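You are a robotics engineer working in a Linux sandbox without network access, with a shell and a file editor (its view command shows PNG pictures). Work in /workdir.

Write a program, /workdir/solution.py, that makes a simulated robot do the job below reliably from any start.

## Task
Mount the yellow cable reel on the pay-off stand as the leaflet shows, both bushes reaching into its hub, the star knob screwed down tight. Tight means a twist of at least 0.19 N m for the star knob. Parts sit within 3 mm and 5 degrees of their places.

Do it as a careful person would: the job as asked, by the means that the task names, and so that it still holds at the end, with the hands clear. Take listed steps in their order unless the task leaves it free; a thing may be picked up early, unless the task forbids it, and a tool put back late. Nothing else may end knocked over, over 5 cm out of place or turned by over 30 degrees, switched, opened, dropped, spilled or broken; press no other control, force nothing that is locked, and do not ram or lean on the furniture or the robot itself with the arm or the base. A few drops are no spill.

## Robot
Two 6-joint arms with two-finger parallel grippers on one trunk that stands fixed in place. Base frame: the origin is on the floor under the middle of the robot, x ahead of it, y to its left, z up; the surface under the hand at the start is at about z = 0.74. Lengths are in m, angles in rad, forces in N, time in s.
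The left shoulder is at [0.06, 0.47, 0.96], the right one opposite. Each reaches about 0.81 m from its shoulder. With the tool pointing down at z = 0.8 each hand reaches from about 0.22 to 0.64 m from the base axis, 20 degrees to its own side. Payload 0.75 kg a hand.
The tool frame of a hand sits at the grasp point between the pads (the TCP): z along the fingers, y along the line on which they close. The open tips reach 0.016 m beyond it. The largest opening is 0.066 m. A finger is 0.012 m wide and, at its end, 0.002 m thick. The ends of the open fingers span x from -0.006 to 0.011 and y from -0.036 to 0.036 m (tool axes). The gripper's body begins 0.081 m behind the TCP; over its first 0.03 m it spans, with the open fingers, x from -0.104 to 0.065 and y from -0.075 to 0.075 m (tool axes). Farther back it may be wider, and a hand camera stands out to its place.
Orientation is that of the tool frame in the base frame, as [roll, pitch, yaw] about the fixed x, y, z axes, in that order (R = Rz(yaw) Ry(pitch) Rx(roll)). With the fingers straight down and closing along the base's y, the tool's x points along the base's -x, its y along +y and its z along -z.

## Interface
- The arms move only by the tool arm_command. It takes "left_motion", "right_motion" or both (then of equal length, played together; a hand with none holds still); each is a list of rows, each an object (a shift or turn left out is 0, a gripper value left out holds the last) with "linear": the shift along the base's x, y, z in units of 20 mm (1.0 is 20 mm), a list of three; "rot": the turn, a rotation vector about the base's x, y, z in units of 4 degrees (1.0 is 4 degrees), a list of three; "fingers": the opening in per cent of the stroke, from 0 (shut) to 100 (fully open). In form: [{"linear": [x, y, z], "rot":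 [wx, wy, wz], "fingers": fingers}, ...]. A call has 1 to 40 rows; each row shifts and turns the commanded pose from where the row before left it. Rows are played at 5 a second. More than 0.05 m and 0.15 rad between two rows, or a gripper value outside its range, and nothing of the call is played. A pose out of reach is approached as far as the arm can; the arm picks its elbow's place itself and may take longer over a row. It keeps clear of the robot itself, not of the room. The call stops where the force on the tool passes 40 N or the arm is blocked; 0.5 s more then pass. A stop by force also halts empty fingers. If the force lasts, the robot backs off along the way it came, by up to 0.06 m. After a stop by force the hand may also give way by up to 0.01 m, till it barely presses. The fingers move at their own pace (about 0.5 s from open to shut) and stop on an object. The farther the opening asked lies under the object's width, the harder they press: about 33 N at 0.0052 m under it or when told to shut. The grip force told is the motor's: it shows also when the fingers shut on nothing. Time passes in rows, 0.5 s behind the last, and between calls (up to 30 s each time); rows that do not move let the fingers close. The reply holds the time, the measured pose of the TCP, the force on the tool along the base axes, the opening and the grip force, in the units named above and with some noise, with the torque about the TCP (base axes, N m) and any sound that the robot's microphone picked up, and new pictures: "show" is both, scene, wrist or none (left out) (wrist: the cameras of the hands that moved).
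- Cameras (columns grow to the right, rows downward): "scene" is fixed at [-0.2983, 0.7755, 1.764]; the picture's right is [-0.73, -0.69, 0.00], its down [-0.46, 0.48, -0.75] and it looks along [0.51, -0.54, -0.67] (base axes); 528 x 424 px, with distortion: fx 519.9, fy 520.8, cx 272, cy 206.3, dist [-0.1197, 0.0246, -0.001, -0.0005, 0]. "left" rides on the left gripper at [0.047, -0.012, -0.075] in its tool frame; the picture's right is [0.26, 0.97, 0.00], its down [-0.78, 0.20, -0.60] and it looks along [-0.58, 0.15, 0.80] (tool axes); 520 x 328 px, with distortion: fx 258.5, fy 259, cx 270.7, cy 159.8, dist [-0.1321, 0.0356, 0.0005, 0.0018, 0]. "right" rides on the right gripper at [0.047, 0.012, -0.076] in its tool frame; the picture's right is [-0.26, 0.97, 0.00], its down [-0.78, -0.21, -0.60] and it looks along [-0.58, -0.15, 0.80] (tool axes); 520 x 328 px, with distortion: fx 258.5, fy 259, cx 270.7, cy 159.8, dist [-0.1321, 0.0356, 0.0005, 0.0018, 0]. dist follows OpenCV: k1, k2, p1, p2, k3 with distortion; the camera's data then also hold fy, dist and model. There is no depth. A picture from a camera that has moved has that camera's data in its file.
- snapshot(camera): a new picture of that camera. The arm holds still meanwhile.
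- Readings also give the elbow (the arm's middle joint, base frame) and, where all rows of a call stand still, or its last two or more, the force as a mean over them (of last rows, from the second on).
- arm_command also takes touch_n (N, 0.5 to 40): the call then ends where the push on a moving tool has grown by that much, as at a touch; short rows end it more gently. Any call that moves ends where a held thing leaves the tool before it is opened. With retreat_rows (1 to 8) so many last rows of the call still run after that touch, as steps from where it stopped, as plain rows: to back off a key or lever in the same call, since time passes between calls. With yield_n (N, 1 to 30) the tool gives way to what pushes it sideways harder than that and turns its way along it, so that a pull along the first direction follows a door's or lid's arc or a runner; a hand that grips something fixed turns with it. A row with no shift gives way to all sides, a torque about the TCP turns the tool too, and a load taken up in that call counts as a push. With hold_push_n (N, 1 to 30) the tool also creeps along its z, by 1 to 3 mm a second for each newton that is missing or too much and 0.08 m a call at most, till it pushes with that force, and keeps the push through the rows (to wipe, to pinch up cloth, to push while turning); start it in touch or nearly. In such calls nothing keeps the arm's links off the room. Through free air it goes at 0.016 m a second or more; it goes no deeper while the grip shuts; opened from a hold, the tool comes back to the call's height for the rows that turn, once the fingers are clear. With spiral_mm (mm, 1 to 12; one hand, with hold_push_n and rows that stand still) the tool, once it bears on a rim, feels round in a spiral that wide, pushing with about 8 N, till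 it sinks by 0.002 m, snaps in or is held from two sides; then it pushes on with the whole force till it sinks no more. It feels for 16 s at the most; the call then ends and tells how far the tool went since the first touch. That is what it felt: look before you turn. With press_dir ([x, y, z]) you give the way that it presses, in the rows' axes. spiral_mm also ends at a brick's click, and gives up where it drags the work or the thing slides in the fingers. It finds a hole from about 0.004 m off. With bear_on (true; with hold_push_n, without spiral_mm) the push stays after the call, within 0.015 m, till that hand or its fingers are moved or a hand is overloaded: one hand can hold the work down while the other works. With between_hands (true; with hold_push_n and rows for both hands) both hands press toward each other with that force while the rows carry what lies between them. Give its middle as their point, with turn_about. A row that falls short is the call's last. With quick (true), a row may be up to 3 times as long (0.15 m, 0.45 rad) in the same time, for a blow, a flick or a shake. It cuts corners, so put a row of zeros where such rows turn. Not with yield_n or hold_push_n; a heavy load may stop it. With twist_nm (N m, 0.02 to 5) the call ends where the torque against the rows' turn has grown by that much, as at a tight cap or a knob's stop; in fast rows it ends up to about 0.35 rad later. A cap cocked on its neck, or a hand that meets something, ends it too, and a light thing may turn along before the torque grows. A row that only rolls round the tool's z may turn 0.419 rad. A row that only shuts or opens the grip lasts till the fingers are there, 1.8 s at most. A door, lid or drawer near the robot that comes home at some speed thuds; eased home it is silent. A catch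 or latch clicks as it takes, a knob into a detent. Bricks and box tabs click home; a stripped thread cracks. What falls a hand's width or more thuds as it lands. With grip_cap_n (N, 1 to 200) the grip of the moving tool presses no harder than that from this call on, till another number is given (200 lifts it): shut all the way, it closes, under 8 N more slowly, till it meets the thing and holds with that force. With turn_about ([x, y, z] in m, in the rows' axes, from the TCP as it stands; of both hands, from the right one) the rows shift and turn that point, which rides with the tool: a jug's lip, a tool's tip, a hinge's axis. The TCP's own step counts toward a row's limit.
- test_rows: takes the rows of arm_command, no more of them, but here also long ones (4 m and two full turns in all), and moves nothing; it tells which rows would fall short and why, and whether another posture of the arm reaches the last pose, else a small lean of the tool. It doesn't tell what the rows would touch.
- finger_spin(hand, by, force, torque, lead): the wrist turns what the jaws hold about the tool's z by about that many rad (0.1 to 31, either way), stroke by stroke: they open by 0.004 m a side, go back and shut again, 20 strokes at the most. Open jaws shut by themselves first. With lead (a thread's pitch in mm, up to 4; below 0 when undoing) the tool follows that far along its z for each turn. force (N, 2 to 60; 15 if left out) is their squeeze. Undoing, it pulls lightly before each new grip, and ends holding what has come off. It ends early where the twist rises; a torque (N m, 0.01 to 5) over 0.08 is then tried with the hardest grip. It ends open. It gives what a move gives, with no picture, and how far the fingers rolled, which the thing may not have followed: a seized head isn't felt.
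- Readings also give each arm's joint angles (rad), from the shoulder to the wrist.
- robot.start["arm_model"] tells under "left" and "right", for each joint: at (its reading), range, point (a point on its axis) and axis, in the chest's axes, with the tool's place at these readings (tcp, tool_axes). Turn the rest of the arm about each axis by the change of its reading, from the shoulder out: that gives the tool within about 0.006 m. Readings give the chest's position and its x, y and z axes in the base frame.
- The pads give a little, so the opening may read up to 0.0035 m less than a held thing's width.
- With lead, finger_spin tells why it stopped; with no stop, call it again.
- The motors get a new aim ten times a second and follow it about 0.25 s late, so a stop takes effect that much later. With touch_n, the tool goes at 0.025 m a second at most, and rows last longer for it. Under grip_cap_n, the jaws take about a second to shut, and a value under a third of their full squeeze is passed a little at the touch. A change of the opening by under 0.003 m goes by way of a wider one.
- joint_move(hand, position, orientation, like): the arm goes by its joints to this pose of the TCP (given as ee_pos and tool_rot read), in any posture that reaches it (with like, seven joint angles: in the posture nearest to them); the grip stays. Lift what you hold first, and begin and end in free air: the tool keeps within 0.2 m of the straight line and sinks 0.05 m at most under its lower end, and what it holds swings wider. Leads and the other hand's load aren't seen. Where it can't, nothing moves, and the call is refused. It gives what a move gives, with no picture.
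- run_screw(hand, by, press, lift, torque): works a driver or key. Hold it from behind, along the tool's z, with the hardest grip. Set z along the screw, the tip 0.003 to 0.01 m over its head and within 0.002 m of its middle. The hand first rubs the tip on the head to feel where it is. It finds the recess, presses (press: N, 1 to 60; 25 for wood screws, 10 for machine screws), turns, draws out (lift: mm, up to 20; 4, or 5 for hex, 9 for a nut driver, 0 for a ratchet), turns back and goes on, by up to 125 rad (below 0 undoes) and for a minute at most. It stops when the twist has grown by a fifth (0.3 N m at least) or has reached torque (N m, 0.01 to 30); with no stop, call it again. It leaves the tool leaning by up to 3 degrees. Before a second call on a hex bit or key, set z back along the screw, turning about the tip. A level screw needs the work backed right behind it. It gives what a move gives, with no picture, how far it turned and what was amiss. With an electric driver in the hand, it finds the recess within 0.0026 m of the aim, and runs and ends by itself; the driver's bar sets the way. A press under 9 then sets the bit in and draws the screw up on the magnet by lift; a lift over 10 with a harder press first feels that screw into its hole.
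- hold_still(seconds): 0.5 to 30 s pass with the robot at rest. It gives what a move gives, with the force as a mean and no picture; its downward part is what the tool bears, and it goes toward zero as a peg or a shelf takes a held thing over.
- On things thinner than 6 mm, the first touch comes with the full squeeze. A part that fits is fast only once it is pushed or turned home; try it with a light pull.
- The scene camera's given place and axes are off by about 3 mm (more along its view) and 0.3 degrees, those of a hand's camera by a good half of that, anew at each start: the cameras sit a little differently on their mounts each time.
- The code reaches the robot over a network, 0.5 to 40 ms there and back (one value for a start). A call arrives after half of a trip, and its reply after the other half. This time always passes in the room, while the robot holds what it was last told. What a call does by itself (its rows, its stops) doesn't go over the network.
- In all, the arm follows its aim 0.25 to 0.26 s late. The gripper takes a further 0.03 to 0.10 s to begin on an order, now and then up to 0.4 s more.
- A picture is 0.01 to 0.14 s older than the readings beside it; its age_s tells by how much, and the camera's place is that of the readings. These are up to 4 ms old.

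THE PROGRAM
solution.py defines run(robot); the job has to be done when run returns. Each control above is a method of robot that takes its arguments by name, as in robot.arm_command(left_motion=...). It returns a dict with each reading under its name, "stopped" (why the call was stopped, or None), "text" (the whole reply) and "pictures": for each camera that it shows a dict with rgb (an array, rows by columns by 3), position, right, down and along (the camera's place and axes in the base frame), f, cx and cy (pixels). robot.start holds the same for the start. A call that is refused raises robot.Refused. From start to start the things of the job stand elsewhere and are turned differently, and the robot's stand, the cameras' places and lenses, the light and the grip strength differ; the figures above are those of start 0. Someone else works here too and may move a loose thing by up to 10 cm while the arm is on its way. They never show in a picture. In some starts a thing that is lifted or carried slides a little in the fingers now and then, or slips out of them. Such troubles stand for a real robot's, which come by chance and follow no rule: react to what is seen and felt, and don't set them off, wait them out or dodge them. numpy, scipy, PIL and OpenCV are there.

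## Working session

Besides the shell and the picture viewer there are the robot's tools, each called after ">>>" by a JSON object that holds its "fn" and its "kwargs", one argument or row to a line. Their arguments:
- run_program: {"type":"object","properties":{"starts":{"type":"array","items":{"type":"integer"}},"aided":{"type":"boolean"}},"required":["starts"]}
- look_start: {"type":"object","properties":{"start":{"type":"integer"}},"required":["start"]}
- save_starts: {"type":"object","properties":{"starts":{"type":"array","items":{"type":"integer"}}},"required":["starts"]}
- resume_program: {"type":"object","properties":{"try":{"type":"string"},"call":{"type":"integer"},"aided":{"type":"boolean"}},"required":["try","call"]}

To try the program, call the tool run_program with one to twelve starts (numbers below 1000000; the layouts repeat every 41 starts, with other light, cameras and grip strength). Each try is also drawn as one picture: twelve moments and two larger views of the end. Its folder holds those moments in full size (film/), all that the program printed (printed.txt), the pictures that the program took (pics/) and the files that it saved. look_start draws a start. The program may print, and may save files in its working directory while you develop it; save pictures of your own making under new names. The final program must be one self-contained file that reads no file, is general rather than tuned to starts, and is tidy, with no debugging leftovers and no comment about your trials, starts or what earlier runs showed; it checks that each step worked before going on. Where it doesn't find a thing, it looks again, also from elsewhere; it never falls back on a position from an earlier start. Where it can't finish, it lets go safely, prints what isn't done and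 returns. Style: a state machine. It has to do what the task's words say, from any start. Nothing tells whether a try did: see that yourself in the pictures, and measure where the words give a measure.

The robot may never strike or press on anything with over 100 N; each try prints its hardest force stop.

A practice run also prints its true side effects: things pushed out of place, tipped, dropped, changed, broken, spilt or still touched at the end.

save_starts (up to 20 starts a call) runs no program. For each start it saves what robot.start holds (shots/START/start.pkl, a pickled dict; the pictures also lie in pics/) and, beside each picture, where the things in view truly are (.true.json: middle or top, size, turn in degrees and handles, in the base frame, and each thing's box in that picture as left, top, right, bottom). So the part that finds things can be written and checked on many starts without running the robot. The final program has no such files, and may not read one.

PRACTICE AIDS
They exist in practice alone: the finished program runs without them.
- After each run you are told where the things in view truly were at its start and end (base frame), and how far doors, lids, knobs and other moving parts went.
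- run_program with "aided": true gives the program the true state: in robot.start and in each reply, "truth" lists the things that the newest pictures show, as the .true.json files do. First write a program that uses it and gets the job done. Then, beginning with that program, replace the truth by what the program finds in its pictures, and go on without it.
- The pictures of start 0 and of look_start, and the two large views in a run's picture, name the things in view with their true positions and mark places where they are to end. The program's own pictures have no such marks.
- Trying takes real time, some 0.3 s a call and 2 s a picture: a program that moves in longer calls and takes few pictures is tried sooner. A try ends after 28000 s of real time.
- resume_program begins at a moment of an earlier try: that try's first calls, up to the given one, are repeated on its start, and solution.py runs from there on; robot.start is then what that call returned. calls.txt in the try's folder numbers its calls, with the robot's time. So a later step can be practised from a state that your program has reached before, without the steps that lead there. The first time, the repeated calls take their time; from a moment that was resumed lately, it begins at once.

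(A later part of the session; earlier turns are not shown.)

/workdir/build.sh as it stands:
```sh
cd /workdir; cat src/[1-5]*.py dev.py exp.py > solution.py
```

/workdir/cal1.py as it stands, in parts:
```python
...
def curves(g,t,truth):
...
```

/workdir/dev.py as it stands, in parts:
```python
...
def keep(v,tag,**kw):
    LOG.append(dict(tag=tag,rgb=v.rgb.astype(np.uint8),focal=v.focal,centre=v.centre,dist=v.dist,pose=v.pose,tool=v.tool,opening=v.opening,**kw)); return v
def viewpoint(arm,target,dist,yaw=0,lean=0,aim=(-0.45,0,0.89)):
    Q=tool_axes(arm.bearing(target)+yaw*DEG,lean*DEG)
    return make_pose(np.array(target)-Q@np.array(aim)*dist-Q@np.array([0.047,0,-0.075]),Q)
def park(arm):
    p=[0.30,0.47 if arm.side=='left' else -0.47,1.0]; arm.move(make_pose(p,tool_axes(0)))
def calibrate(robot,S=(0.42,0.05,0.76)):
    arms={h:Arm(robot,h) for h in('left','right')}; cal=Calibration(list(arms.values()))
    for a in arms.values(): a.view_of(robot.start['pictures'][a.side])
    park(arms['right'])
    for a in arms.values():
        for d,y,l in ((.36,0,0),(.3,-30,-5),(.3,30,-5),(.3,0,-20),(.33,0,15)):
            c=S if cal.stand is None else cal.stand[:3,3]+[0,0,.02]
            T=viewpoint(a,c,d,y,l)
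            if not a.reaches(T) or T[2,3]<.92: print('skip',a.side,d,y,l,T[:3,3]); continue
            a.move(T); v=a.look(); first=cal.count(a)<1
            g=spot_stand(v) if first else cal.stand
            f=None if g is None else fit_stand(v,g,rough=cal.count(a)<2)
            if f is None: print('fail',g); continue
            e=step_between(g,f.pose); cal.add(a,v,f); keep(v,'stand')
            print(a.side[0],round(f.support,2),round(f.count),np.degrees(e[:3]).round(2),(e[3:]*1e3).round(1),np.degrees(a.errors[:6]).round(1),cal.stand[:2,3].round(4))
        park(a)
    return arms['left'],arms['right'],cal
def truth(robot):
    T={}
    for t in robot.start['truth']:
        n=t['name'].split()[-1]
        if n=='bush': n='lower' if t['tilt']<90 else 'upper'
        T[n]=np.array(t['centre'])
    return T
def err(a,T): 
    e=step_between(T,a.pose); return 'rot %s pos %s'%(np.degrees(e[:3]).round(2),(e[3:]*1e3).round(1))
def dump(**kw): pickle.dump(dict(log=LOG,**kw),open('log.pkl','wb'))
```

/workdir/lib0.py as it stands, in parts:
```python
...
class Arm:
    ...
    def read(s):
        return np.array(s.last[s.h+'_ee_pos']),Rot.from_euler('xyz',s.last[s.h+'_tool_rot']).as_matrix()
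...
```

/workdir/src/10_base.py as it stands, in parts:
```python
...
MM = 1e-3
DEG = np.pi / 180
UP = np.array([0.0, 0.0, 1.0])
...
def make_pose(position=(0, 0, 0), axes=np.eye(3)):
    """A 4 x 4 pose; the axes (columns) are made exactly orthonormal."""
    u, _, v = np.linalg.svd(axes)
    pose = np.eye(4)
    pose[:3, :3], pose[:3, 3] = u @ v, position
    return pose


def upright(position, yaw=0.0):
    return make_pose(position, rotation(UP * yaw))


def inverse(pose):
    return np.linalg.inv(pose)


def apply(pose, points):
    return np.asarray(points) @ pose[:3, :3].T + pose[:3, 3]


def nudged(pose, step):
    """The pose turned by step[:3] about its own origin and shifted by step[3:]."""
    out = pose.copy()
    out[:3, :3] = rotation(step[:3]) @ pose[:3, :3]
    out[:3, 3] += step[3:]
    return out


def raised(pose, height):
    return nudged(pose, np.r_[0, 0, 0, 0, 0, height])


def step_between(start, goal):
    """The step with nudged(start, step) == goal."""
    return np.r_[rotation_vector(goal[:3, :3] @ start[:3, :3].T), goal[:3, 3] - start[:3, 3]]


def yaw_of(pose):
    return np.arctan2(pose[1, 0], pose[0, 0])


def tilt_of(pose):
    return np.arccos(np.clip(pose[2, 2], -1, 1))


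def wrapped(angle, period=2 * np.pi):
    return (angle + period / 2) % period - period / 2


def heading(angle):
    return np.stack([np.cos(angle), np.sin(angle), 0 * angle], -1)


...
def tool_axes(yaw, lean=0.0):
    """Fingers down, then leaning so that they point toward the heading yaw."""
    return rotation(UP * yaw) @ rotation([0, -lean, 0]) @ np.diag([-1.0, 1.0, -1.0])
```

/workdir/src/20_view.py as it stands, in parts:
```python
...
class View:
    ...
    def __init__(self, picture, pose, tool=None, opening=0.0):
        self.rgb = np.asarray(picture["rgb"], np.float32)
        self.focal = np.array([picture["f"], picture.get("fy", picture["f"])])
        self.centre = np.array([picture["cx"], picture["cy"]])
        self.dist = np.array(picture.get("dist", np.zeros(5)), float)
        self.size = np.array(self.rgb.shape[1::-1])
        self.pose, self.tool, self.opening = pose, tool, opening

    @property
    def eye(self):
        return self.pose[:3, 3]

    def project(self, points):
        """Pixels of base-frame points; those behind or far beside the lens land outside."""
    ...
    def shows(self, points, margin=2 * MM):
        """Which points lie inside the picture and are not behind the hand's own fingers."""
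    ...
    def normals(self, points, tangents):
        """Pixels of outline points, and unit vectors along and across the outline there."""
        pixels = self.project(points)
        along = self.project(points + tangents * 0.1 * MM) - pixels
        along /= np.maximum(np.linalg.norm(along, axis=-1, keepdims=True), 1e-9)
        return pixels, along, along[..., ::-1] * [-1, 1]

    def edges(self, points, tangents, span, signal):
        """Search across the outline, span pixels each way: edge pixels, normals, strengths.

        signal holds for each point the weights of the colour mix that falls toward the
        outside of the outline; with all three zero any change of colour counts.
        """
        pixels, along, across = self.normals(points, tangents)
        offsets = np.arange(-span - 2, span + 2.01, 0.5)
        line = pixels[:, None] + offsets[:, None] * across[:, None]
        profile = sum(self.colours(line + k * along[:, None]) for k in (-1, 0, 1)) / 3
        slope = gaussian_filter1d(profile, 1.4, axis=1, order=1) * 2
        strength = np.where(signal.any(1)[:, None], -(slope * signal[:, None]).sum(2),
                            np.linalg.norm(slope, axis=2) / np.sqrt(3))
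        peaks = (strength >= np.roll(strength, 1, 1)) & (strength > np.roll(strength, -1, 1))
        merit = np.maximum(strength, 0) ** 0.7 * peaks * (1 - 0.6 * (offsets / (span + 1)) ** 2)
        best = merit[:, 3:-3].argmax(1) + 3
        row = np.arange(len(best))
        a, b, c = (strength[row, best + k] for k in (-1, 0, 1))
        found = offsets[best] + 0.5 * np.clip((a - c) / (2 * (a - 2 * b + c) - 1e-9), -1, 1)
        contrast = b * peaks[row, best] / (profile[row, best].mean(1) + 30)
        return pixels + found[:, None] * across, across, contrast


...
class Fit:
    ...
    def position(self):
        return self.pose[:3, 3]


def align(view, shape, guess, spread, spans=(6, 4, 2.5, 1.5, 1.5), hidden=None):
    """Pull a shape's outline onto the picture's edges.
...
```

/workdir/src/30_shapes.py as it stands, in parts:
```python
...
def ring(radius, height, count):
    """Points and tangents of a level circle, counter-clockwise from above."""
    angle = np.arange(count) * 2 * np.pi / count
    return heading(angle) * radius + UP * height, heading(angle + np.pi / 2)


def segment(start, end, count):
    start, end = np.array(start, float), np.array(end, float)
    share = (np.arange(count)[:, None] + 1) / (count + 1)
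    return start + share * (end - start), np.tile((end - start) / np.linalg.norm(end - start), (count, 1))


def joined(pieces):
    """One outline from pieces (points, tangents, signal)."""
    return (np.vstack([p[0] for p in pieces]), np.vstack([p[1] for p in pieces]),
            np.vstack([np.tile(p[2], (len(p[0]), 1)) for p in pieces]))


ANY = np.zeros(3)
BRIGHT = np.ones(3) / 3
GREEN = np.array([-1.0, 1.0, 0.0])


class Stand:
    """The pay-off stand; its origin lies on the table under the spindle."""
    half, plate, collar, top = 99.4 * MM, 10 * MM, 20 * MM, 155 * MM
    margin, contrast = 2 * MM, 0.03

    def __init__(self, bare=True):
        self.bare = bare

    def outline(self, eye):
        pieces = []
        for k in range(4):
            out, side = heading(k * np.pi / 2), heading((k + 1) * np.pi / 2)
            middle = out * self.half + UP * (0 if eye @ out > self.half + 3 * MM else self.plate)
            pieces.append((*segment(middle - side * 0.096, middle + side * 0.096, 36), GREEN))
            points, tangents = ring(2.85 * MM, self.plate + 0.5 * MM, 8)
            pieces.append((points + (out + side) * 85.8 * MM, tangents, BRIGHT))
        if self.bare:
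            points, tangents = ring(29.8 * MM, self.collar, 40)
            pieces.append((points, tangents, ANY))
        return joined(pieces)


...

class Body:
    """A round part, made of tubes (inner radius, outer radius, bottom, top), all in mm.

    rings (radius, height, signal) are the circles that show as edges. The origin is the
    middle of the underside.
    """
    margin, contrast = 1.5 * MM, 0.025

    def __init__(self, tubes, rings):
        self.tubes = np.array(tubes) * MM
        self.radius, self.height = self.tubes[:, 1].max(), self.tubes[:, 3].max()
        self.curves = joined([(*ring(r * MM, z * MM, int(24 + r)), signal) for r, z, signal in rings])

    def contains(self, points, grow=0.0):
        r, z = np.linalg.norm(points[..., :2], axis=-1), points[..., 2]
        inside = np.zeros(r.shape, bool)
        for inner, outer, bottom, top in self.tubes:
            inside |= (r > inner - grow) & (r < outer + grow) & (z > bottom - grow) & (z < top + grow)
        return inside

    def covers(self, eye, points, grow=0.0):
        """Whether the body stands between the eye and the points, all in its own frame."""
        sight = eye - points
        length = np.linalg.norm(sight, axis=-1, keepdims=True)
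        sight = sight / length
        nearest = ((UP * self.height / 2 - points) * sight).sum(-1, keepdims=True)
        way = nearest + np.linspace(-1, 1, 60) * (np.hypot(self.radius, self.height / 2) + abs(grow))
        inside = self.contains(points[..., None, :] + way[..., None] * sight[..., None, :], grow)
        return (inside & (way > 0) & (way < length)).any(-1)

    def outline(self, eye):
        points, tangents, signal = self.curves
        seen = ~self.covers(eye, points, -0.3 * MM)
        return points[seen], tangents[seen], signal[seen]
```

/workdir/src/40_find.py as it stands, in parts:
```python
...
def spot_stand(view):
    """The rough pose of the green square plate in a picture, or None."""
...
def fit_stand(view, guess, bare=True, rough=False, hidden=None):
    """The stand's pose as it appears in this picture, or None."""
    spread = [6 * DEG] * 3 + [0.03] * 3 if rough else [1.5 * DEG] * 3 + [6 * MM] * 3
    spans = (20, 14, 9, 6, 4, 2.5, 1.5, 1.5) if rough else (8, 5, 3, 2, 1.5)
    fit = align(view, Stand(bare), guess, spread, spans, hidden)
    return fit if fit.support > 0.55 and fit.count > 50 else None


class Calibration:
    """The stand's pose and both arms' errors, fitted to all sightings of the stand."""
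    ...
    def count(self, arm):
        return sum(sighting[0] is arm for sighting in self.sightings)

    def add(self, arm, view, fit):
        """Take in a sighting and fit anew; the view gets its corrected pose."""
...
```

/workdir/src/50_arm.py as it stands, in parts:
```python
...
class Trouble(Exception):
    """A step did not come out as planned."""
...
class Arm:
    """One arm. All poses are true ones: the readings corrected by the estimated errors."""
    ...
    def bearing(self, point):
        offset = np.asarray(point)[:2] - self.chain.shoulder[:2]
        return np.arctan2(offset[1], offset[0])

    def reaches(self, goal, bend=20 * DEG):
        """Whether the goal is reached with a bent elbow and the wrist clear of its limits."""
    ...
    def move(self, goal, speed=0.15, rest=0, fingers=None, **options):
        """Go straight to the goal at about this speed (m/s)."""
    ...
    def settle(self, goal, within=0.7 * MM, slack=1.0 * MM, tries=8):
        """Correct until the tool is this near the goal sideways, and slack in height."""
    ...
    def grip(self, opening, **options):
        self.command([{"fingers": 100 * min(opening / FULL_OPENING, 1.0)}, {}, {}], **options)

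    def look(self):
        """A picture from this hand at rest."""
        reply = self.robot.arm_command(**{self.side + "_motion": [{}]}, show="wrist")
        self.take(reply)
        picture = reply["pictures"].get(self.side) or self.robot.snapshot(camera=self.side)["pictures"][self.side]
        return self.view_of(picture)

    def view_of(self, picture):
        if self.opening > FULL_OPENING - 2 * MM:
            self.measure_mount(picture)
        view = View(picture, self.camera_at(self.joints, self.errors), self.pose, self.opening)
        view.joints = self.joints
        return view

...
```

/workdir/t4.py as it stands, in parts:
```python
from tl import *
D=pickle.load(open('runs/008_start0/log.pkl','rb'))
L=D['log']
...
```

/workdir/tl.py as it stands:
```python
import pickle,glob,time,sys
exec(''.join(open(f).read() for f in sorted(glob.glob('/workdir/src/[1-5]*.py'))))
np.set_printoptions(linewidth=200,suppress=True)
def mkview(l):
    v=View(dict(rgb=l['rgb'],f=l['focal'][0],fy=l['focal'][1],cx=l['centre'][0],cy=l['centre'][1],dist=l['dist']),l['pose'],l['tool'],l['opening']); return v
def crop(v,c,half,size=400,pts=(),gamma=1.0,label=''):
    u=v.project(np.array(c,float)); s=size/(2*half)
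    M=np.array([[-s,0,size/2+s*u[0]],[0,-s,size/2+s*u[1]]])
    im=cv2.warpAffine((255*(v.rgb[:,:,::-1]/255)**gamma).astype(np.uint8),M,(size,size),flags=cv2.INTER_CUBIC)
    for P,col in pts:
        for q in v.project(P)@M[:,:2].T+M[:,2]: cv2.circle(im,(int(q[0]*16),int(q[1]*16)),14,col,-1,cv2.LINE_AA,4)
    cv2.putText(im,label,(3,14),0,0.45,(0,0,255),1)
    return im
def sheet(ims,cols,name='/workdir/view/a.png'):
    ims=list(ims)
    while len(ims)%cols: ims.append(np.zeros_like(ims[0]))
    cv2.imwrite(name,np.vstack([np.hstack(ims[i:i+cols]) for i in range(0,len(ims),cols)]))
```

```bash
cd /workdir && python - <<'E'
s=open('src/30_shapes.py').read()
s=s.replace("20 * MM, 155 * MM","20 * MM, 151 * MM")
s=s[:s.index('class Body:')]
s=s.replace('GREEN = np.array([-1.0, 1.0, 0.0])','GREEN = np.array([-1.0, 1.0, 0.0])\nRED = np.array([1.0, -1.0, 0.0])')
s+='''class Body:
    """A round part, made of tubes (inner radius, outer radius, bottom, top), all in mm.

    edges (radius, height, signal) are circles that show wherever they are in sight; rims are
    circles that show only against the background. The origin is the middle of the underside.
    """
    margin, contrast = 1.5 * MM, 0.025
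    symmetry = 0.0

    def __init__(self, tubes, edges, rims=()):
        self.tubes = np.array(tubes) * MM
        self.radius, self.height = self.tubes[:, 1].max(), self.tubes[:, 3].max()
        pieces = [(*self.circle(r * MM, z * MM), signal) for r, z, signal in [*edges, *rims]]
        self.curves = joined(pieces)
        self.is_rim = np.arange(len(self.curves[0])) >= sum(len(p[0]) for p in pieces[:len(edges)])

    def circle(self, radius, height):
        return ring(radius, height, int(24 + radius / MM))

    def distance_from_axis(self, points):
        return np.linalg.norm(points[..., :2], axis=-1)

    def contains(self, points, grow=0.0):
        r, z = self.distance_from_axis(points), points[..., 2]
        inside = np.zeros(r.shape, bool)
        for inner, outer, bottom, top in self.tubes:
            inside |= (r > inner - grow) & (r < outer + grow) & (z > bottom - grow) & (z < top + grow)
        return inside

    def crossings(self, eye, points, grow):
        """Whether each line of sight meets the body before, and beyond, its point."""
        sight = eye - points
        length = np.linalg.norm(sight, axis=-1, keepdims=True)
        sight = sight / length
        nearest = ((UP * self.height / 2 - points) * sight).sum(-1, keepdims=True)
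        way = nearest + np.linspace(-1, 1, 60) * (np.hypot(self.radius, self.height / 2) + abs(grow))
        inside = self.contains(points[..., None, :] + way[..., None] * sight[..., None, :], grow)
        return (inside & (way > 0) & (way < length)).any(-1), (inside & (way <= 0)).any(-1)

    def outline(self, eye):
        points, tangents, signal = self.curves
        before, beyond = self.crossings(eye, points, -0.3 * MM)
        seen = ~before & ~(beyond & self.is_rim)
        return points[seen], tangents[seen], signal[seen]


class StarBody(Body):
    """A body whose widest tube has six lobes, one of them along x."""
    symmetry = np.pi / 3
    core, lobe = 17 * MM, 1.9 * MM

    def dent(self, points):
        angle = np.arctan2(points[..., 1], points[..., 0])
        return self.lobe * (1 - np.cos(6 * angle)) * (np.linalg.norm(points[..., :2], axis=-1) > self.core)

    def circle(self, radius, height):
        points = ring(radius, height, 72 if radius > self.core else 30)[0]
        points[:, :2] *= 1 - self.dent(points)[:, None] / radius
        tangents = np.roll(points, -1, 0) - np.roll(points, 1, 0)
        return points, tangents / np.linalg.norm(tangents, axis=1)[:, None]

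    def distance_from_axis(self, points):
        return super().distance_from_axis(points) + self.dent(points)


class CoilBody(Body):
    """A spring: its sides show against the background, too."""

    def outline(self, eye):
        side = heading(np.arctan2(eye[1], eye[0]) + np.pi / 2) * self.radius
        low, high = UP * 2 * MM, UP * (self.height - 2 * MM)
        flanks = [(*segment(side + low, side + high, 7), -BRIGHT), (*segment(high - side, low - side, 7), -BRIGHT)]
        pieces = [super().outline(eye)] + [joined(flanks)] * int(np.linalg.norm(eye[:2]) > 0.4 * eye[2])
        return tuple(np.vstack(column) for column in zip(*pieces))
'''
open('src/30_shapes.py','w').write(s)
E
cat > dims.py <<'E'
exec(open('tl.py').read())
from scipy.optimize import least_squares
D=pickle.load(open(sys.argv[1]+'/log.pkl','rb')); ims=[]
def fitdims(V,make,g,c0,half,spread=[1*DEG]*2+[.3]+[.02,.02,.001],gamma=1,yaw=0):
    g=np.array(g,float); P=[upright(c0,yaw)]*len(V)
    for it in range(8):
        B=make(g); F=[align(v,B,upright(p[:3,3]*[1,1,0]+[0,0,c0[2]],yaw_of(p)),spread,(20,12,8,5,3,2,1.5) if it==0 else (4,2,1.5)) for v,p in zip(V,P)]; P=[f.pose for f in F]
        O=[]
        for v,p in zip(V,P):
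            X,T,S=B.curves; a,b=B.crossings(apply(inverse(p),v.eye),X,-.3*MM); ok=~a&~(b&B.is_rim)&v.shows(apply(p,X))
            u,n,c=v.edges(apply(p,X),T@p[:3,:3].T,4 if it<3 else 2,S); O.append((u,n,ok*np.clip(c/.025-.5,0,1)))
        def f(z):
            X=make(z[:len(g)]).curves[0]; d=z[len(g):].reshape(-1,2)*MM
            return np.hstack([((v.project(apply(p,X)+[*e,0])-u)*n).sum(1)*w for v,p,(u,n,w),e in zip(V,P,O,d)]+[(z[:len(g)]-g)*.3])
        g=least_squares(f,np.r_[g,np.ones(2*len(V))*.01],loss='cauchy',f_scale=.5,diff_step=1e-4,x_scale=1).x[:len(g)]
    print(g.round(2),[(round(f.support,2),f.position.round(4),round(tilt_of(f.pose)/DEG,1),round(yaw_of(f.pose)/DEG,1)) for f in F])
    for v,p in list(zip(V,P))[-3:]: ims.append(crop(v,apply(p,[0,0,B.height*.7]),half,380,[(apply(p,B.outline(apply(inverse(p),v.eye))[0]),(0,255,0))],gamma))
class B2(Body):
    def circle(s,r,h): return ring(r,h,60)
class C2(CoilBody):
    def circle(s,r,h): return ring(r,h,40)
E
cat > d3.py <<'E'
exec(open('dims.py').read())
T=D['truth']; z=lambda n:np.r_[T[n][:2]+[.004,0],.74]; L=D['log']; V=lambda *i:[mkview(L[k]) for k in i]
def knob(g):
    StarBody.lobe=g[1]*MM
    return StarBody([(g[4],g[0],g[3],g[2]),(g[4],15,0,24)],[(g[4],24,-BRIGHT)],[(g[0],g[2],RED),(g[0],g[3],RED)])
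fitdims(V(11,7,8),knob,[24.5,1.9,22,10,5.6],z('knob'),60,yaw=-21*DEG)
fitdims(V(11,7,8),knob,[24.5,1.9,22,10,5.6],z('knob'),60,yaw=9*DEG)
fitdims(V(12,13),lambda g:C2([(0,g[0],g[2],g[1])],[],[(g[0],g[1],-BRIGHT),(g[0],g[2],-BRIGHT)]),[14,19,3],z('spring'),50)
fitdims(V(5,9,10),lambda g:B2([(g[1],g[0],0,g[2])],[(g[0],g[2],ANY),(g[1],g[2],ANY),(g[0],0,ANY)]),[28,9,9],np.r_[.398,-.11,.74],50) if 0 else 0
sheet(ims,3)
E
python d3.py runs/008_start0
```

```text
[24.05  1.64 22.99  9.86  5.36] [(np.float64(0.41), array([ 0.5331, -0.1389,  0.7397]), np.float64(0.3), np.float64(-19.9)), (np.float64(0.93), array([ 0.5329, -0.1405,  0.7411]), np.float64(0.3), np.float64(8.1)), (np.float64(0.99), array([ 0.5323, -0.1422,  0.7399]), np.float64(0.3), np.float64(7.6))]
[24.42  1.64 22.61 10.25  5.35] [(np.float64(0.93), array([ 0.5324, -0.1395,  0.7406]), np.float64(0.4), np.float64(8.0)), (np.float64(0.95), array([ 0.5334, -0.1403,  0.7407]), np.float64(0.6), np.float64(8.1)), (np.float64(1.0), array([ 0.533 , -0.1419,  0.7397]), np.float64(0.6), np.float64(7.4))]
[13.05 22.43  4.51] [(np.float64(0.5), array([0.2666, 0.1338, 0.7399]), np.float64(0.2), np.float64(0.1)), (np.float64(0.54), array([0.2604, 0.1401, 0.7412]), np.float64(0.3), np.float64(-44.2))]
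```

View /workdir/view/a.png

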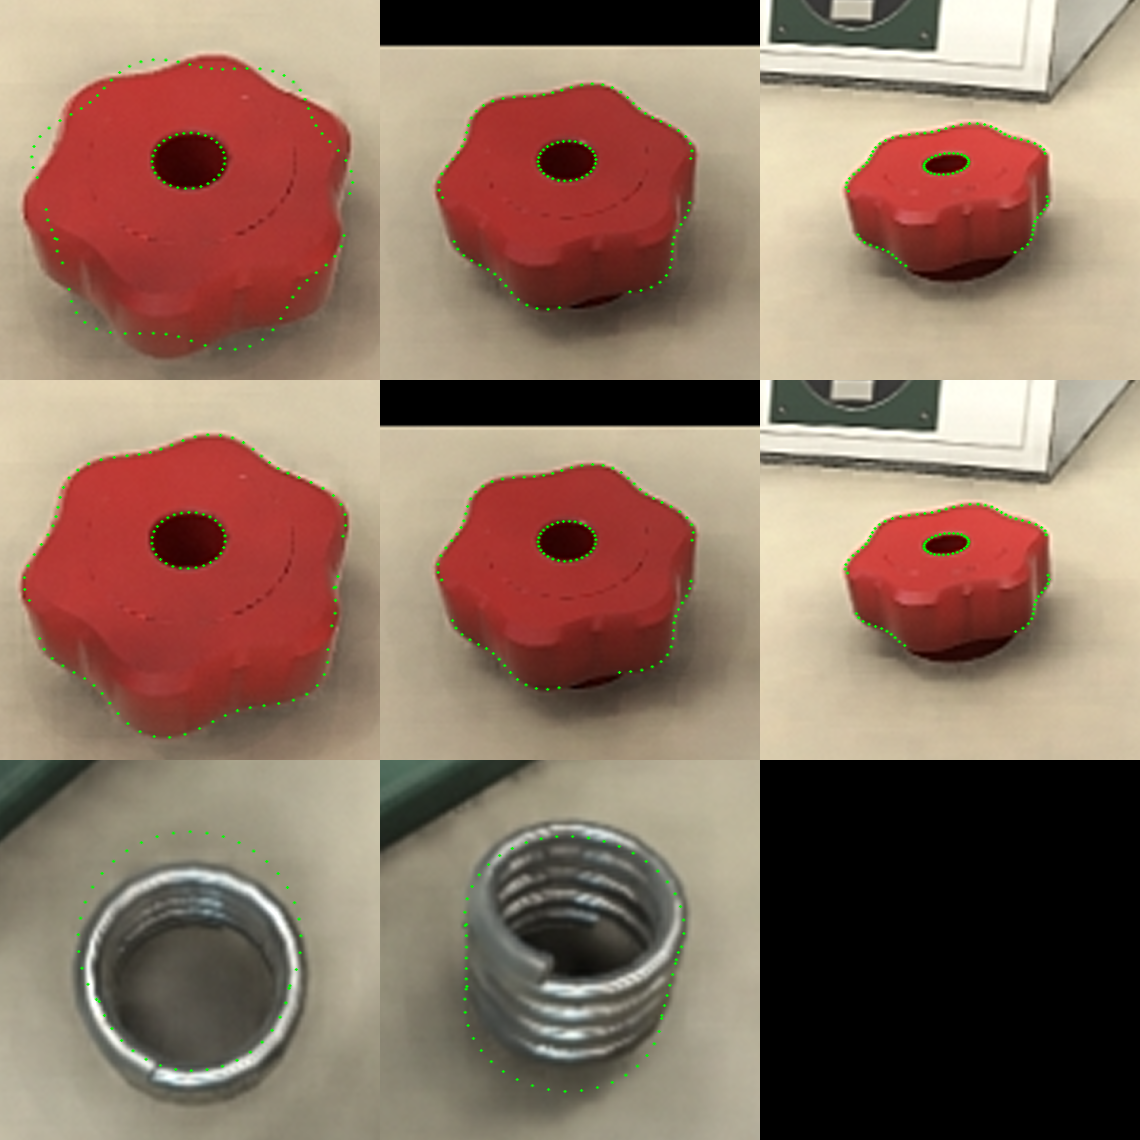

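```bash
cd /workdir && python - <<'E'
s=open('src/20_view.py').read()
s=s.replace('''        self.pose, self.tool, self.opening = pose, tool, opening
''','''        self.pose, self.tool, self.opening = pose, tool, opening
        self.slope_maps = {}
''')
s=s.replace('''    def edges(self, points''','''    def strengths(self, pixels, across, signal, blur):
        """How sharply the colour changes across an outline, at a 2-D array of pixels."""
        if blur not in self.slope_maps:
            smooth = cv2.GaussianBlur(self.rgb, (0, 0), blur)
            level = (smooth.mean(2, keepdims=True) + 30) / blur
            self.slope_maps[blur] = [np.gradient(smooth, axis=axis) / level for axis in (1, 0)]
        pixels = pixels.astype(np.float32)
        slope = sum(cv2.remap(slopes, pixels, None, cv2.INTER_LINEAR) * across[:, [k]].astype(np.float32)
                    for k, slopes in enumerate(self.slope_maps[blur]))
        return np.where(signal.any(1), -np.einsum("npc,pc->np", slope, signal),
                        np.sqrt(np.einsum("npc,npc->np", slope, slope) / 3))

    def edges(self, points''')
s+='''

def search(view, shape, guess, reach, hidden=None):
    """The pose, shifted in its own level plane by up to reach, whose outline meets most edges."""
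    pixel = np.linalg.norm(guess[:3, 3] - view.eye) / view.focal[0]
    step = max(pixel, reach / 14)
    blur = round(max(0.8, 0.6 * step / pixel), 1)
    offsets = np.arange(-reach, reach + step / 2, step)
    shifts = np.stack(np.meshgrid(offsets, offsets, [0.0]), -1).reshape(-1, 3) @ guess[:3, :3].T
    best = (-np.inf, guess)
    for yaw in np.arange(0, shape.symmetry + 1e-9, 10 * DEG)[:6]:
        pose = guess @ upright([0, 0, 0], yaw)
        local, tangents, signal = shape.outline(apply(inverse(pose), view.eye))
        points = apply(pose, local)
        seen = view.shows(points) if hidden is None else view.shows(points) & ~hidden(points)
        if seen.sum() < 8:
            continue
        across = view.normals(points[seen], tangents[seen] @ pose[:3, :3].T)[2]
        pixels = view.project(points[seen] + shifts[:, None])

        def share(gap, mix):
            strength = np.maximum(view.strengths(pixels + gap * across, across, mix, blur), 0)
            return (strength / (strength + shape.contrast)).mean(1)

        score = share(0, signal[seen])
        if shape.ragged:
            score -= share(2.5 * blur + 1 * MM / pixel, 0 * signal[seen])
        if score.max() > best[0]:
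            best = (score.max(), nudged(pose, np.r_[0, 0, 0, shifts[score.argmax()]]))
    return best[1]
'''
open('src/20_view.py','w').write(s)
s=open('src/30_shapes.py').read()
s=s.replace('    symmetry = 0.0\n','    symmetry, ragged = 0.0, False\n')
s=s.replace('17 * MM, 1.9 * MM','17 * MM, 1.64 * MM')
s=s.replace('''    """A spring: its sides show against the background, too."""
''','''    """A spring: only its outermost edges tell where it is."""
    ragged = True
''')
s+='''

DISC = Body([(8.7, 28, 0, 9)], [(28, 9, ANY), (8.7, 9, ANY)], [(28, 0, ANY)])
NECK_UP_BUSH = Body([(8.5, 26, 0, 9.8), (8.5, 14.1, 0, 21.5), (8.5, 13.1, 0, 24)],
                    [(26, 9.8, ANY), (8.5, 24, ANY), (13.1, 24, ANY), (14.1, 9.8, ANY)], [(26, 0, ANY)])
NECK_DOWN_BUSH = Body([(8.5, 26, 14.4, 24), (8.5, 14.1, 0, 24)],
                      [(26, 24, ANY), (8.5, 24, ANY)], [(26, 14.4, ANY)])
REEL = Body([(46, 82, 62, 66), (46, 70, 0, 66), (46, 82, 0, 4), (15.1, 46, 31.7, 34.3), (15.1, 18.8, 0, 66)],
            [(82, 66, ANY), (46, 66, ANY), (18.8, 66, ANY), (15.1, 66, ANY)], [(82, 0, ANY)])
SPRING = CoilBody([(0, 13.7, 2.5, 19.5), (0, 12, 0, 22)], [], [(13.7, 19.5, -BRIGHT), (13.7, 2.5, -BRIGHT)])
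KNOB = StarBody([(5.35, 24.4, 10.2, 22.6), (5.35, 15, 0, 24)], [(5.35, 24, -BRIGHT)],
                [(24.4, 22.6, RED), (24.4, 10.2, RED)])
'''
open('src/30_shapes.py','w').write(s)
E
cat > d4.py <<'E'
exec(open('tl.py').read())
D=pickle.load(open(sys.argv[1]+'/log.pkl','rb')); T=D['truth']; ims=[]
T['disc']=np.array([.40,-.113,0])
B=dict(disc=DISC,lower=NECK_UP_BUSH,upper=NECK_DOWN_BUSH,reel=REEL,spring=SPRING,knob=KNOB)
for n,b in B.items():
    for i,l in enumerate(D['log']):
        if i<5: continue
        v=mkview(l); g=upright([*T[n][:2]+[.004,0],.74])
        if v.shows(apply(g,b.curves[0])).mean()<.6 or np.linalg.norm(v.eye-g[:3,3])>.33: continue
        t=time.time(); p=search(v,b,g,.02); p=search(v,b,p,.003); f=align(v,b,p,[.3*DEG]*2+[.1 if b.symmetry else 1e-4]+[.003,.003,.0015],(2,1.5,1.5))
        print(n,i,(p[:3,3]*1e3).round(1),(f.position*1e3).round(1),round(f.support,2),round(f.count),round(time.time()-t,2))
        d=np.linalg.norm(v.eye-g[:3,3]); ims.append(crop(v,apply(f.pose,[0,0,b.height*.5]),b.radius*1.6*259/d,260,[(apply(f.pose,b.outline(apply(inverse(f.pose),v.eye))[0]),(0,255,0))],label=f'{n} {i}'))
sheet(ims,7)
E
python d4.py runs/008_start0
```

```text
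lower 7 [ 450.2 -202.9  740. ] [ 449.9 -203.   741.3] 0.9 131 0.13
lower 8 [ 450.2 -203.8  740. ] [ 450.5 -203.5  739.4] 0.87 137 0.13
upper 9 [ 335.6 -102.8  740. ] [ 335.5 -102.8  741.8] 0.98 92 0.1
upper 10 [ 336.7 -103.3  740. ] [ 336.3 -103.3  740.2] 0.94 98 0.1
reel 14 [466.6 324.7 740. ] [466.8 324.6 737.7] 1.0 206 0.15
reel 15 [465.1 324.6 740. ] [465.8 324.4 738.7] 0.94 223 0.16
reel 16 [465. 324. 740.] [466.1 324.3 739.5] 0.98 263 0.16
spring 5 [265.7 134.7 740. ] [265.4 135.4 740.6] 0.82 45 0.05
spring 12 [264.4 135.9 740. ] [263.7 136.3 741.5] 0.98 41 0.07
spring 13 [261.8 137.7 740. ] [261.6 138.1 741. ] 0.68 38 0.09
knob 7 [ 534. -140.  740.] [ 533.2 -140.4  740.8] 0.95 96 0.25
knob 8 [ 532.2 -142.5  740. ] [ 532.7 -142.1  739.8] 1.0 94 0.25
knob 11 [ 533.  -139.3  740. ] [ 532.4 -139.6  740.6] 0.94 100 0.31
```

View /workdir/view/a.png

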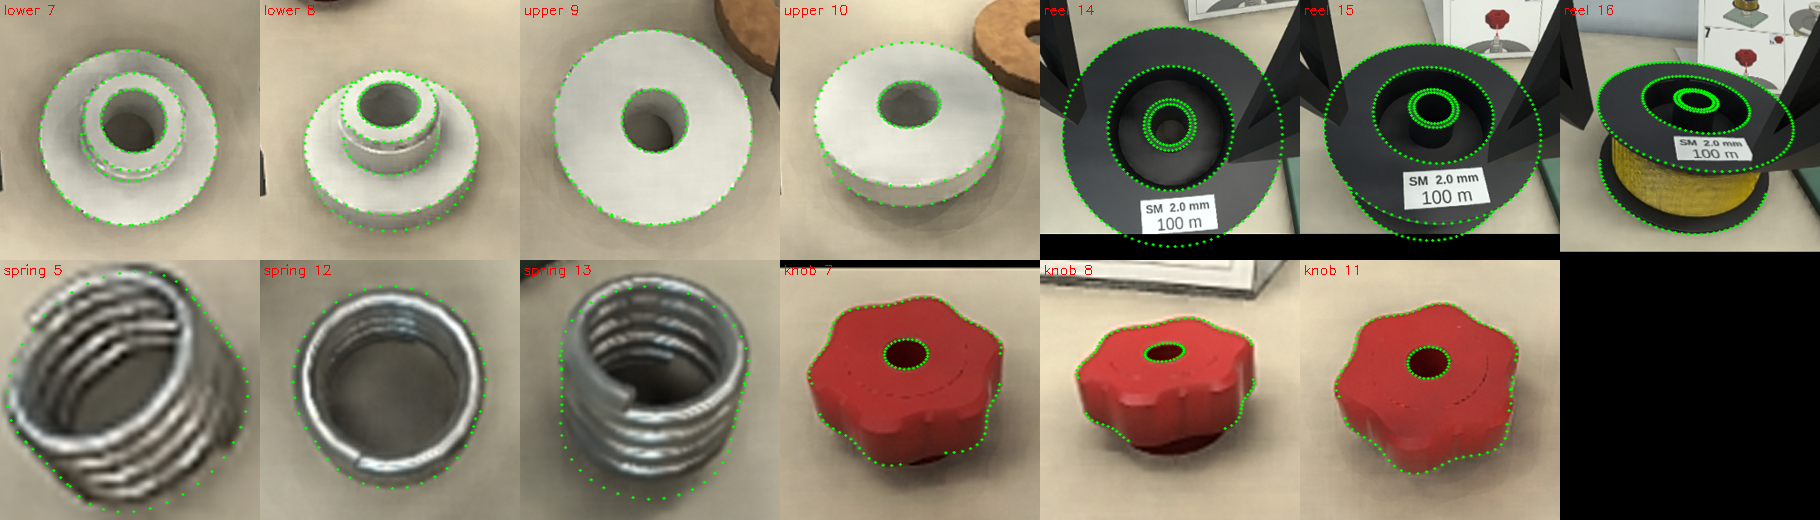

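```bash
cd /workdir && python - <<'E'
s=open('dev.py').read()
a=s.index('def calibrate'); b=s.index('def truth')
s=s[:a]+'''def calibrate(robot,S=(0.44,0.0,0.76)):
    arms={h:Arm(robot,h) for h in('left','right')}; cal=Calibration(list(arms.values()))
    for a in arms.values(): a.view_of(robot.start['pictures'][a.side])
    park(arms['right'])
    for a in arms.values():
        for d,y,l in ((.36,0,10),(.3,-35,0),(.3,35,0),(.3,0,-20),(.27,0,25),(.24,0,0)):
            c=S if cal.stand is None else cal.stand[:3,3]+[0,0,.02]
            for dl in range(0,45,5):
                T=viewpoint(a,c,d,y,l+dl); T[2,3]=max(T[2,3],.93)
                if a.reaches(T): break
            else: print('skip',a.side,d,y,l,T[:3,3]); continue
            a.move(T); v=a.look(); first=cal.count(a)<1
            g=spot_stand(v) if first else cal.stand
            f=None if g is None else fit_stand(v,g,rough=cal.count(a)<2)
            if f is None: print('fail',g); keep(v,'fail'); continue
            e=step_between(g,f.pose); cal.add(a,v,f); keep(v,'stand',joints=v.joints,side=a.side)
            print(a.side[0],l+dl,round(f.support,2),round(f.count),np.degrees(e[:3]).round(2),(e[3:]*1e3).round(1),np.degrees(a.errors[:6]).round(1),cal.stand[:2,3].round(4))
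        park(a)
    return arms['left'],arms['right'],cal
'''+s[b:]
s+='''
BODY=dict(disc=DISC,lower=NECK_UP_BUSH,upper=NECK_DOWN_BUSH,reel=REEL,spring=SPRING,knob=KNOB)
GRIP=dict(disc=(4,1.5,66),lower=(6,11.5,50),upper=(6,11,66),reel=(10,46,52),spring=(8,6,50),knob=(8,8,66))
SEAT=dict(disc=20,lower=29,reel=39,upper=91,spring=115,knob=137)
def grasp_pose(n,p,yaw,lean):
    l,low,_=GRIP[n]; Q=tool_axes(yaw,lean); t=np.array(p[:3,3])-Q@np.array([3.7,0,16-l])*MM
    t[2]=p[2,3]+low*MM-(Q@np.array([8.44,0,16])*MM)[2]
    return make_pose(t,Q)
def see(v,n,g,reach=.02):
    b=BODY[n]; p=search(v,b,g,reach); p=search(v,b,p,.003)
    return align(v,b,p,[.3*DEG]*2+[.1 if b.symmetry else 1e-4]+[.003,.003,.0015],(2,1.5,1.5))
def inhand(a,n,H,tag):
    v=a.look(); b=BODY[n]; g=a.pose@H
    f=align(v,b,g,[4*DEG]*2+[.1 if b.symmetry else 1e-4]+[.003]*3,(8,5,3,2,1.5,1.5)); keep(v,tag,n=n,part=f.pose,guess=g,joints=v.joints,side=a.side)
    e=step_between(H,inverse(a.pose)@f.pose)
    print('  inhand',tag,round(f.support,2),round(f.count),np.degrees(e[:3]).round(1),(e[3:]*1e3).round(1),'open',a.opening,'F',a.force)
    return (inverse(a.pose)@f.pose if n!='spring' else H),v
def tr(robot,n=None):
    r=robot.snapshot(camera='scene')
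    for t in r.get('truth',[]):
        if n is None or n in t['name']: print('    truth',t['name'],t['centre'],t['tilt'],t['yaw'])
'''
open('dev.py','w').write(s)
E
cat > exp.py <<'E'
def pick(robot,a,n,c,S):
    for lean in np.arange(0,45,5)*DEG:
        if a.reaches(grasp_pose(n,upright([*c[:2],.74]),a.bearing(c),lean)) and a.reaches(grasp_pose(n,raised(S,.17),a.bearing(S[:3,3]),lean)): break
    p=upright([*c[:2],.74]); yaw=a.bearing(c); print(n,'lean',round(lean/DEG))
    G=grasp_pose(n,p,yaw,lean); a.move(raised(G,.95-G[2,3]),fingers=.066)
    up=nudged(G,np.r_[0,0,0,-G[:3,2]*(.045 if n!='reel' else .07)]); a.move(up)
    v=a.look(); f=see(v,n,p,.025); keep(v,'pre',n=n,part=f.pose); print('  seen',f.position.round(4),round(f.support,2),round(f.count))
    if f.support<.6: raise Trouble('moved')
    p=upright(f.position,yaw_of(f.pose))
    if n=='knob': yaw+=wrapped(yaw_of(p)-yaw,np.pi/3)
    G=grasp_pose(n,p,yaw,lean); a.move(raised(G,.025),.08,fingers=GRIP[n][2]*MM); a.settle(raised(G,.025),1*MM,3*MM); a.move(G,.05,rest=1); print('  ',err(a,G)); a.settle(G,tries=3); print('  ',err(a,G),a.force)
    a.grip(0,grip_cap_n=200); print('  grip',a.opening,err(a,G),a.force)
    H=inverse(a.pose)@p
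    a.move(raised(a.pose,.03),.06); H,v=inhand(a,n,H,'lifted')
    return H
def over(robot,a,n,H,cal):
    S=cal.stand
    def at(h):
        now=a.pose@H; T=upright(cal.stand[:3,3]+[0,0,h],yaw_of(now))@inverse(H)
        turn=wrapped(a.bearing(S[:3,3])-yaw_of(T)-np.pi)
        return upright(cal.stand[:3,3]+[0,0,h],yaw_of(now)+turn)@inverse(H)
    a.move(raised(a.pose,at(.175)[2,3]-a.pose[2,3])); a.move(at(.175)); a.move(at(.163),.05,rest=1)
    H,v=inhand(a,n,H,'over'); P=a.pose@H; b=BODY[n]
    f=fit_stand(v,S,bare=False,hidden=lambda X:b.crossings(apply(inverse(P),v.eye),apply(inverse(P),X),2*MM)[0])
    if f is not None:
        e=step_between(S,f.pose); print('  stand',round(f.support,2),round(f.count),np.degrees(e[:3]).round(2),(e[3:]*1e3).round(1),'top',((apply(f.pose,[0,0,.151])-apply(S,[0,0,.151]))*1e3).round(1))
    T=at(.16); print('  settle',a.settle(T),err(a,T))
    return H,T
def run(robot):
  L,R,cal=calibrate(robot); TT=truth(robot)
  try:
    for n,a in (('disc',R),('lower',R),('reel',L),('upper',R),('spring',R),('knob',R)):
        H=pick(robot,a,n,TT[n],cal.stand); H,T=over(robot,a,n,H,cal)
        if n=='knob': break
        lean=np.pi-tilt_of(T); low=max(SEAT[n]*MM,.16-(T[2,3]-(.74+.151+.006-.081/np.cos(lean))))
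        for h in (.14,.12,.09,.06,low):
            if h<low: continue
            G=raised(T,h-.16); a.move(G,.04,rest=2); print('  down',round(h,3),err(a,G),a.force,a.stopped)
        H,v=inhand(a,n,H,'down')
        a.grip(min(.066,a.opening+.014)); a.move(raised(a.pose,.74+.18-a.pose[2,3]),.1); a.grip(.066); keep(a.look(),'after',n=n); park(a); tr(robot)
  except Trouble as e: print('trouble',e)
  finally: dump(stand=cal.stand,truth=TT,errors=[L.errors,R.errors])
E
sh build.sh
```

```text
(no output)
```

>>> {"fn": "run_program", "kwargs": {
  "starts": [16],
  "aided": true
}}

```text
start 16: the program ran to its end; ended at 136 s after 101 calls; force stops 4, the hardest at 48 N; side effects: none; picture: runs/009_start16/film.png
truly, at the start (base frame, m): cork brake disc middle [0.318, -0.091, 0.744], turned 145.0 degrees; flanged bush middle [0.364, -0.21, 0.752], turned 118.0 degrees; yellow cable reel middle [0.503, 0.22, 0.773], turned 104.0 degrees; flanged bush middle [0.562, -0.182, 0.752], turned -67.0 degrees; brake spring middle [0.42, -0.375, 0.751], turned 136.0 degrees; star knob middle [0.508, -0.278, 0.752], turned -96.0 degrees
truly, at the end (base frame, m): cork brake disc middle [0.317, -0.117, 0.744], turned 96.0 degrees; flanged bush middle [0.37, -0.216, 0.752], turned 119.0 degrees; yellow cable reel middle [0.503, 0.22, 0.773], turned 104.0 degrees; flanged bush middle [0.562, -0.182, 0.752], turned -67.0 degrees; brake spring middle [0.42, -0.375, 0.751], turned 136.0 degrees; star knob middle [0.508, -0.278, 0.752], turned -96.0 degrees; pay-off leaflet middle [0.749, 0.003, 0.873], turned -91.0 degrees
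]
  grip 0.0001 rot [ 1.86 -0.63 -0.58] pos [ 5.3  2.5 13.4] [-0.3  0.4 -0.2]
  inhand lifted 0.16 14 [ 0.1  2.  -0. ] [ 0.7  2.8 -0. ] open 0.0001 F [ 2.4  3.4 -4.1]
  inhand over 0.06 5 [ 0.4  0.2 -0.4] [-0.4  0.7  0.1] open 0.0001 F [-13.2   3.3  -1.9]
  settle False rot [ 3.8  -1.11 -0.68] pos [-0.7  1.4 -4.4]
  down 0.14 rot [ 3.41 -1.5  -0.93] pos [-0.9  0.9  6.7] [-0.3 -4.  -0.7] None
  down 0.12 rot [ 1.17 -1.27  0.67] pos [-1.1 -0.2  6.4] [-2.2 -2.7  1.5] None
  down 0.09 rot [ 1.21 -1.17  0.67] pos [-1.2 -0.1 36. ] [-1.  -3.6  1.6] None
  down 0.06 rot [ 0.8  -0.48  0.14] pos [-4.1 -2.4 -1.3] [-1.3 -4.6  1.7] None
  down 0.02 rot [ 0.05 -0.47  0.78] pos [-3.  -3.1 32.3] [-12.6   1.1   0.5] None
  inhand down 0.04 3 [ 0.8 -1.9 -0.8] [-1.4 -0.4 -0.2] open 0.0001 F [-12.7   0.8   1.6]
    truth cork brake disc [0.317, -0.117, 0.744] 0 96.0
    truth flanged bush [0.364, -0.21, 0.752] 0 118.0
    truth yellow cable reel [0.503, 0.22, 0.773] 0 104.0
    truth flanged bush [0.562, -0.182, 0.752] 180 -67.0
    truth brake spring [0.42, -0.375, 0.751] 0 136.0
    truth star knob [0.508, -0.278, 0.752] 0 -96.0
lower lean 40
  seen [ 0.3693 -0.2259  0.738 ] 0.67 102
   rot [-1.77 -1.22 -0.91] pos [-6.2  3.  22.7]
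   rot [-1.21 -0.79 -1.93] pos [-5.3  3.4 14.7] [-5.9  2.8  4.8]
  grip 0.0 rot [-1.47 -1.1  -1.46] pos [-4.4  4.1 15.1] [-5.7  0.5  2.1]
  inhand lifted 0.2 22 [-0.9  0.4  0.7] [-0.3  1.9 -1. ] open 0.0 F [ 2.9  2.7 -4.7]
  inhand over 0.09 11 [-0.8 -2.7  0.6] [ 0.9  1.  -0. ] open 0.0 F [-9.4 -0.8 -1.4]
  settle False rot [ 5.41 -3.6   9.15] pos [-28.5  31.1  -6.2]
  down 0.14 rot [ 5.64 -3.62  8.52] pos [-25.1  23.4  11.1] [-12.5   2.6  -1.8] None
  down 0.12 rot [ 5.68 -3.53  8.17] pos [-22.9  18.   25.4] [-11.1   3.3  -1.1] None
  down 0.09 rot [ 5.53 -4.06  7.7 ] pos [-20.5  13.9  47.9] [-11.5   2.1  -1.2] None
  down 0.06 rot [ 5.23 -4.51  7.48] pos [-18.3  10.5  73. ] [-11.5   3.   -0.2] None
  down 0.029 rot [ 4.63 -5.58  7.02] pos [-13.3   6.2  93.9] [-2.3 -2.5  0.9] None
  inhand down 0.1 12 [ 0.2 -0.9 -0.2] [ 1.3 -1.1  0.3] open 0.0 F [-2.6 -2.   0.9]
    truth cork brake disc [0.317, -0.117, 0.744] 0 96.0
    truth flanged bush [0.37, -0.216, 0.752] 0 119.0
    truth yellow cable reel [0.503, 0.22, 0.773] 0 104.0
    truth flanged bush [0.562, -0.182, 0.752] 180 -67.0
    truth brake spring [0.42, -0.375, 0.751] 0 136.0
    truth star knob [0.508, -0.278, 0.752] 0 -96.0
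reel lean 40
  seen [0.4987 0.2146 0.7392] 0.37 78
trouble moved
```

```bash
cd /workdir && head -24 runs/009_start16/printed.txt; cat > t3.py <<'E'
from tl import *
D=pickle.load(open(sys.argv[1]+'/log.pkl','rb')); ims=[]
a,b=(int(sys.argv[2]),int(sys.argv[3])) if len(sys.argv)>3 else (0,30)
for i,l in list(enumerate(D['log']))[a:b]:
    im=cv2.resize(l['rgb'][::-1,::-1,::-1].copy(),None,fx=.75,fy=.75,interpolation=cv2.INTER_AREA); cv2.putText(im,f"{i} {l['tag']} {l.get('n','')}",(3,14),0,.5,(0,255,255),1); ims.append(im)
sheet(ims,5)
E
python t3.py runs/009_start16
```

```text
l 10 0.62 67 [ 0.48  1.09 -5.81] [-21.4  -7.6   7.4] [-0.   0.  -0.  -1.5 -0.8 -0.1] [ 0.7081 -0.7459]
skip left 0.3 -35 0 [ 0.73121231 -0.55642425  0.93      ]
skip left 0.3 35 0 [ 0.53803229 -0.65939098  0.93      ]
skip left 0.3 0 -20 [ 0.63836435 -0.61492822  0.93      ]
skip left 0.27 0 25 [ 0.62287196 -0.58586232  0.93      ]
skip left 0.24 0 0 [ 0.64426355 -0.62599595  0.93      ]
fail None
fail None
fail None
fail None
fail None
fail None
disc lean 40
  seen [ 0.3315 -0.0987  0.7407] 0.65 71
   rot [ 0.33 -0.21  0.16] pos [ 1.7  0.9 12.1]
   rot [ 1.67 -0.6  -0.83] pos [ 5.1  1.8 12.6] [1.2 0.5 1.4]
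  grip 0.0001 rot [ 1.86 -0.63 -0.58] pos [ 5.3  2.5 13.4] [-0.3  0.4 -0.2]
  inhand lifted 0.16 14 [ 0.1  2.  -0. ] [ 0.7  2.8 -0. ] open 0.0001 F [ 2.4  3.4 -4.1]
  inhand over 0.06 5 [ 0.4  0.2 -0.4] [-0.4  0.7  0.1] open 0.0001 F [-13.2   3.3  -1.9]
  settle False rot [ 3.8  -1.11 -0.68] pos [-0.7  1.4 -4.4]
  down 0.14 rot [ 3.41 -1.5  -0.93] pos [-0.9  0.9  6.7] [-0.3 -4.  -0.7] None
  down 0.12 rot [ 1.17 -1.27  0.67] pos [-1.1 -0.2  6.4] [-2.2 -2.7  1.5] None
  down 0.09 rot [ 1.21 -1.17  0.67] pos [-1.2 -0.1 36. ] [-1.  -3.6  1.6] None
  down 0.06 rot [ 0.8  -0.48  0.14] pos [-4.1 -2.4 -1.3] [-1.3 -4.6  1.7] None
```

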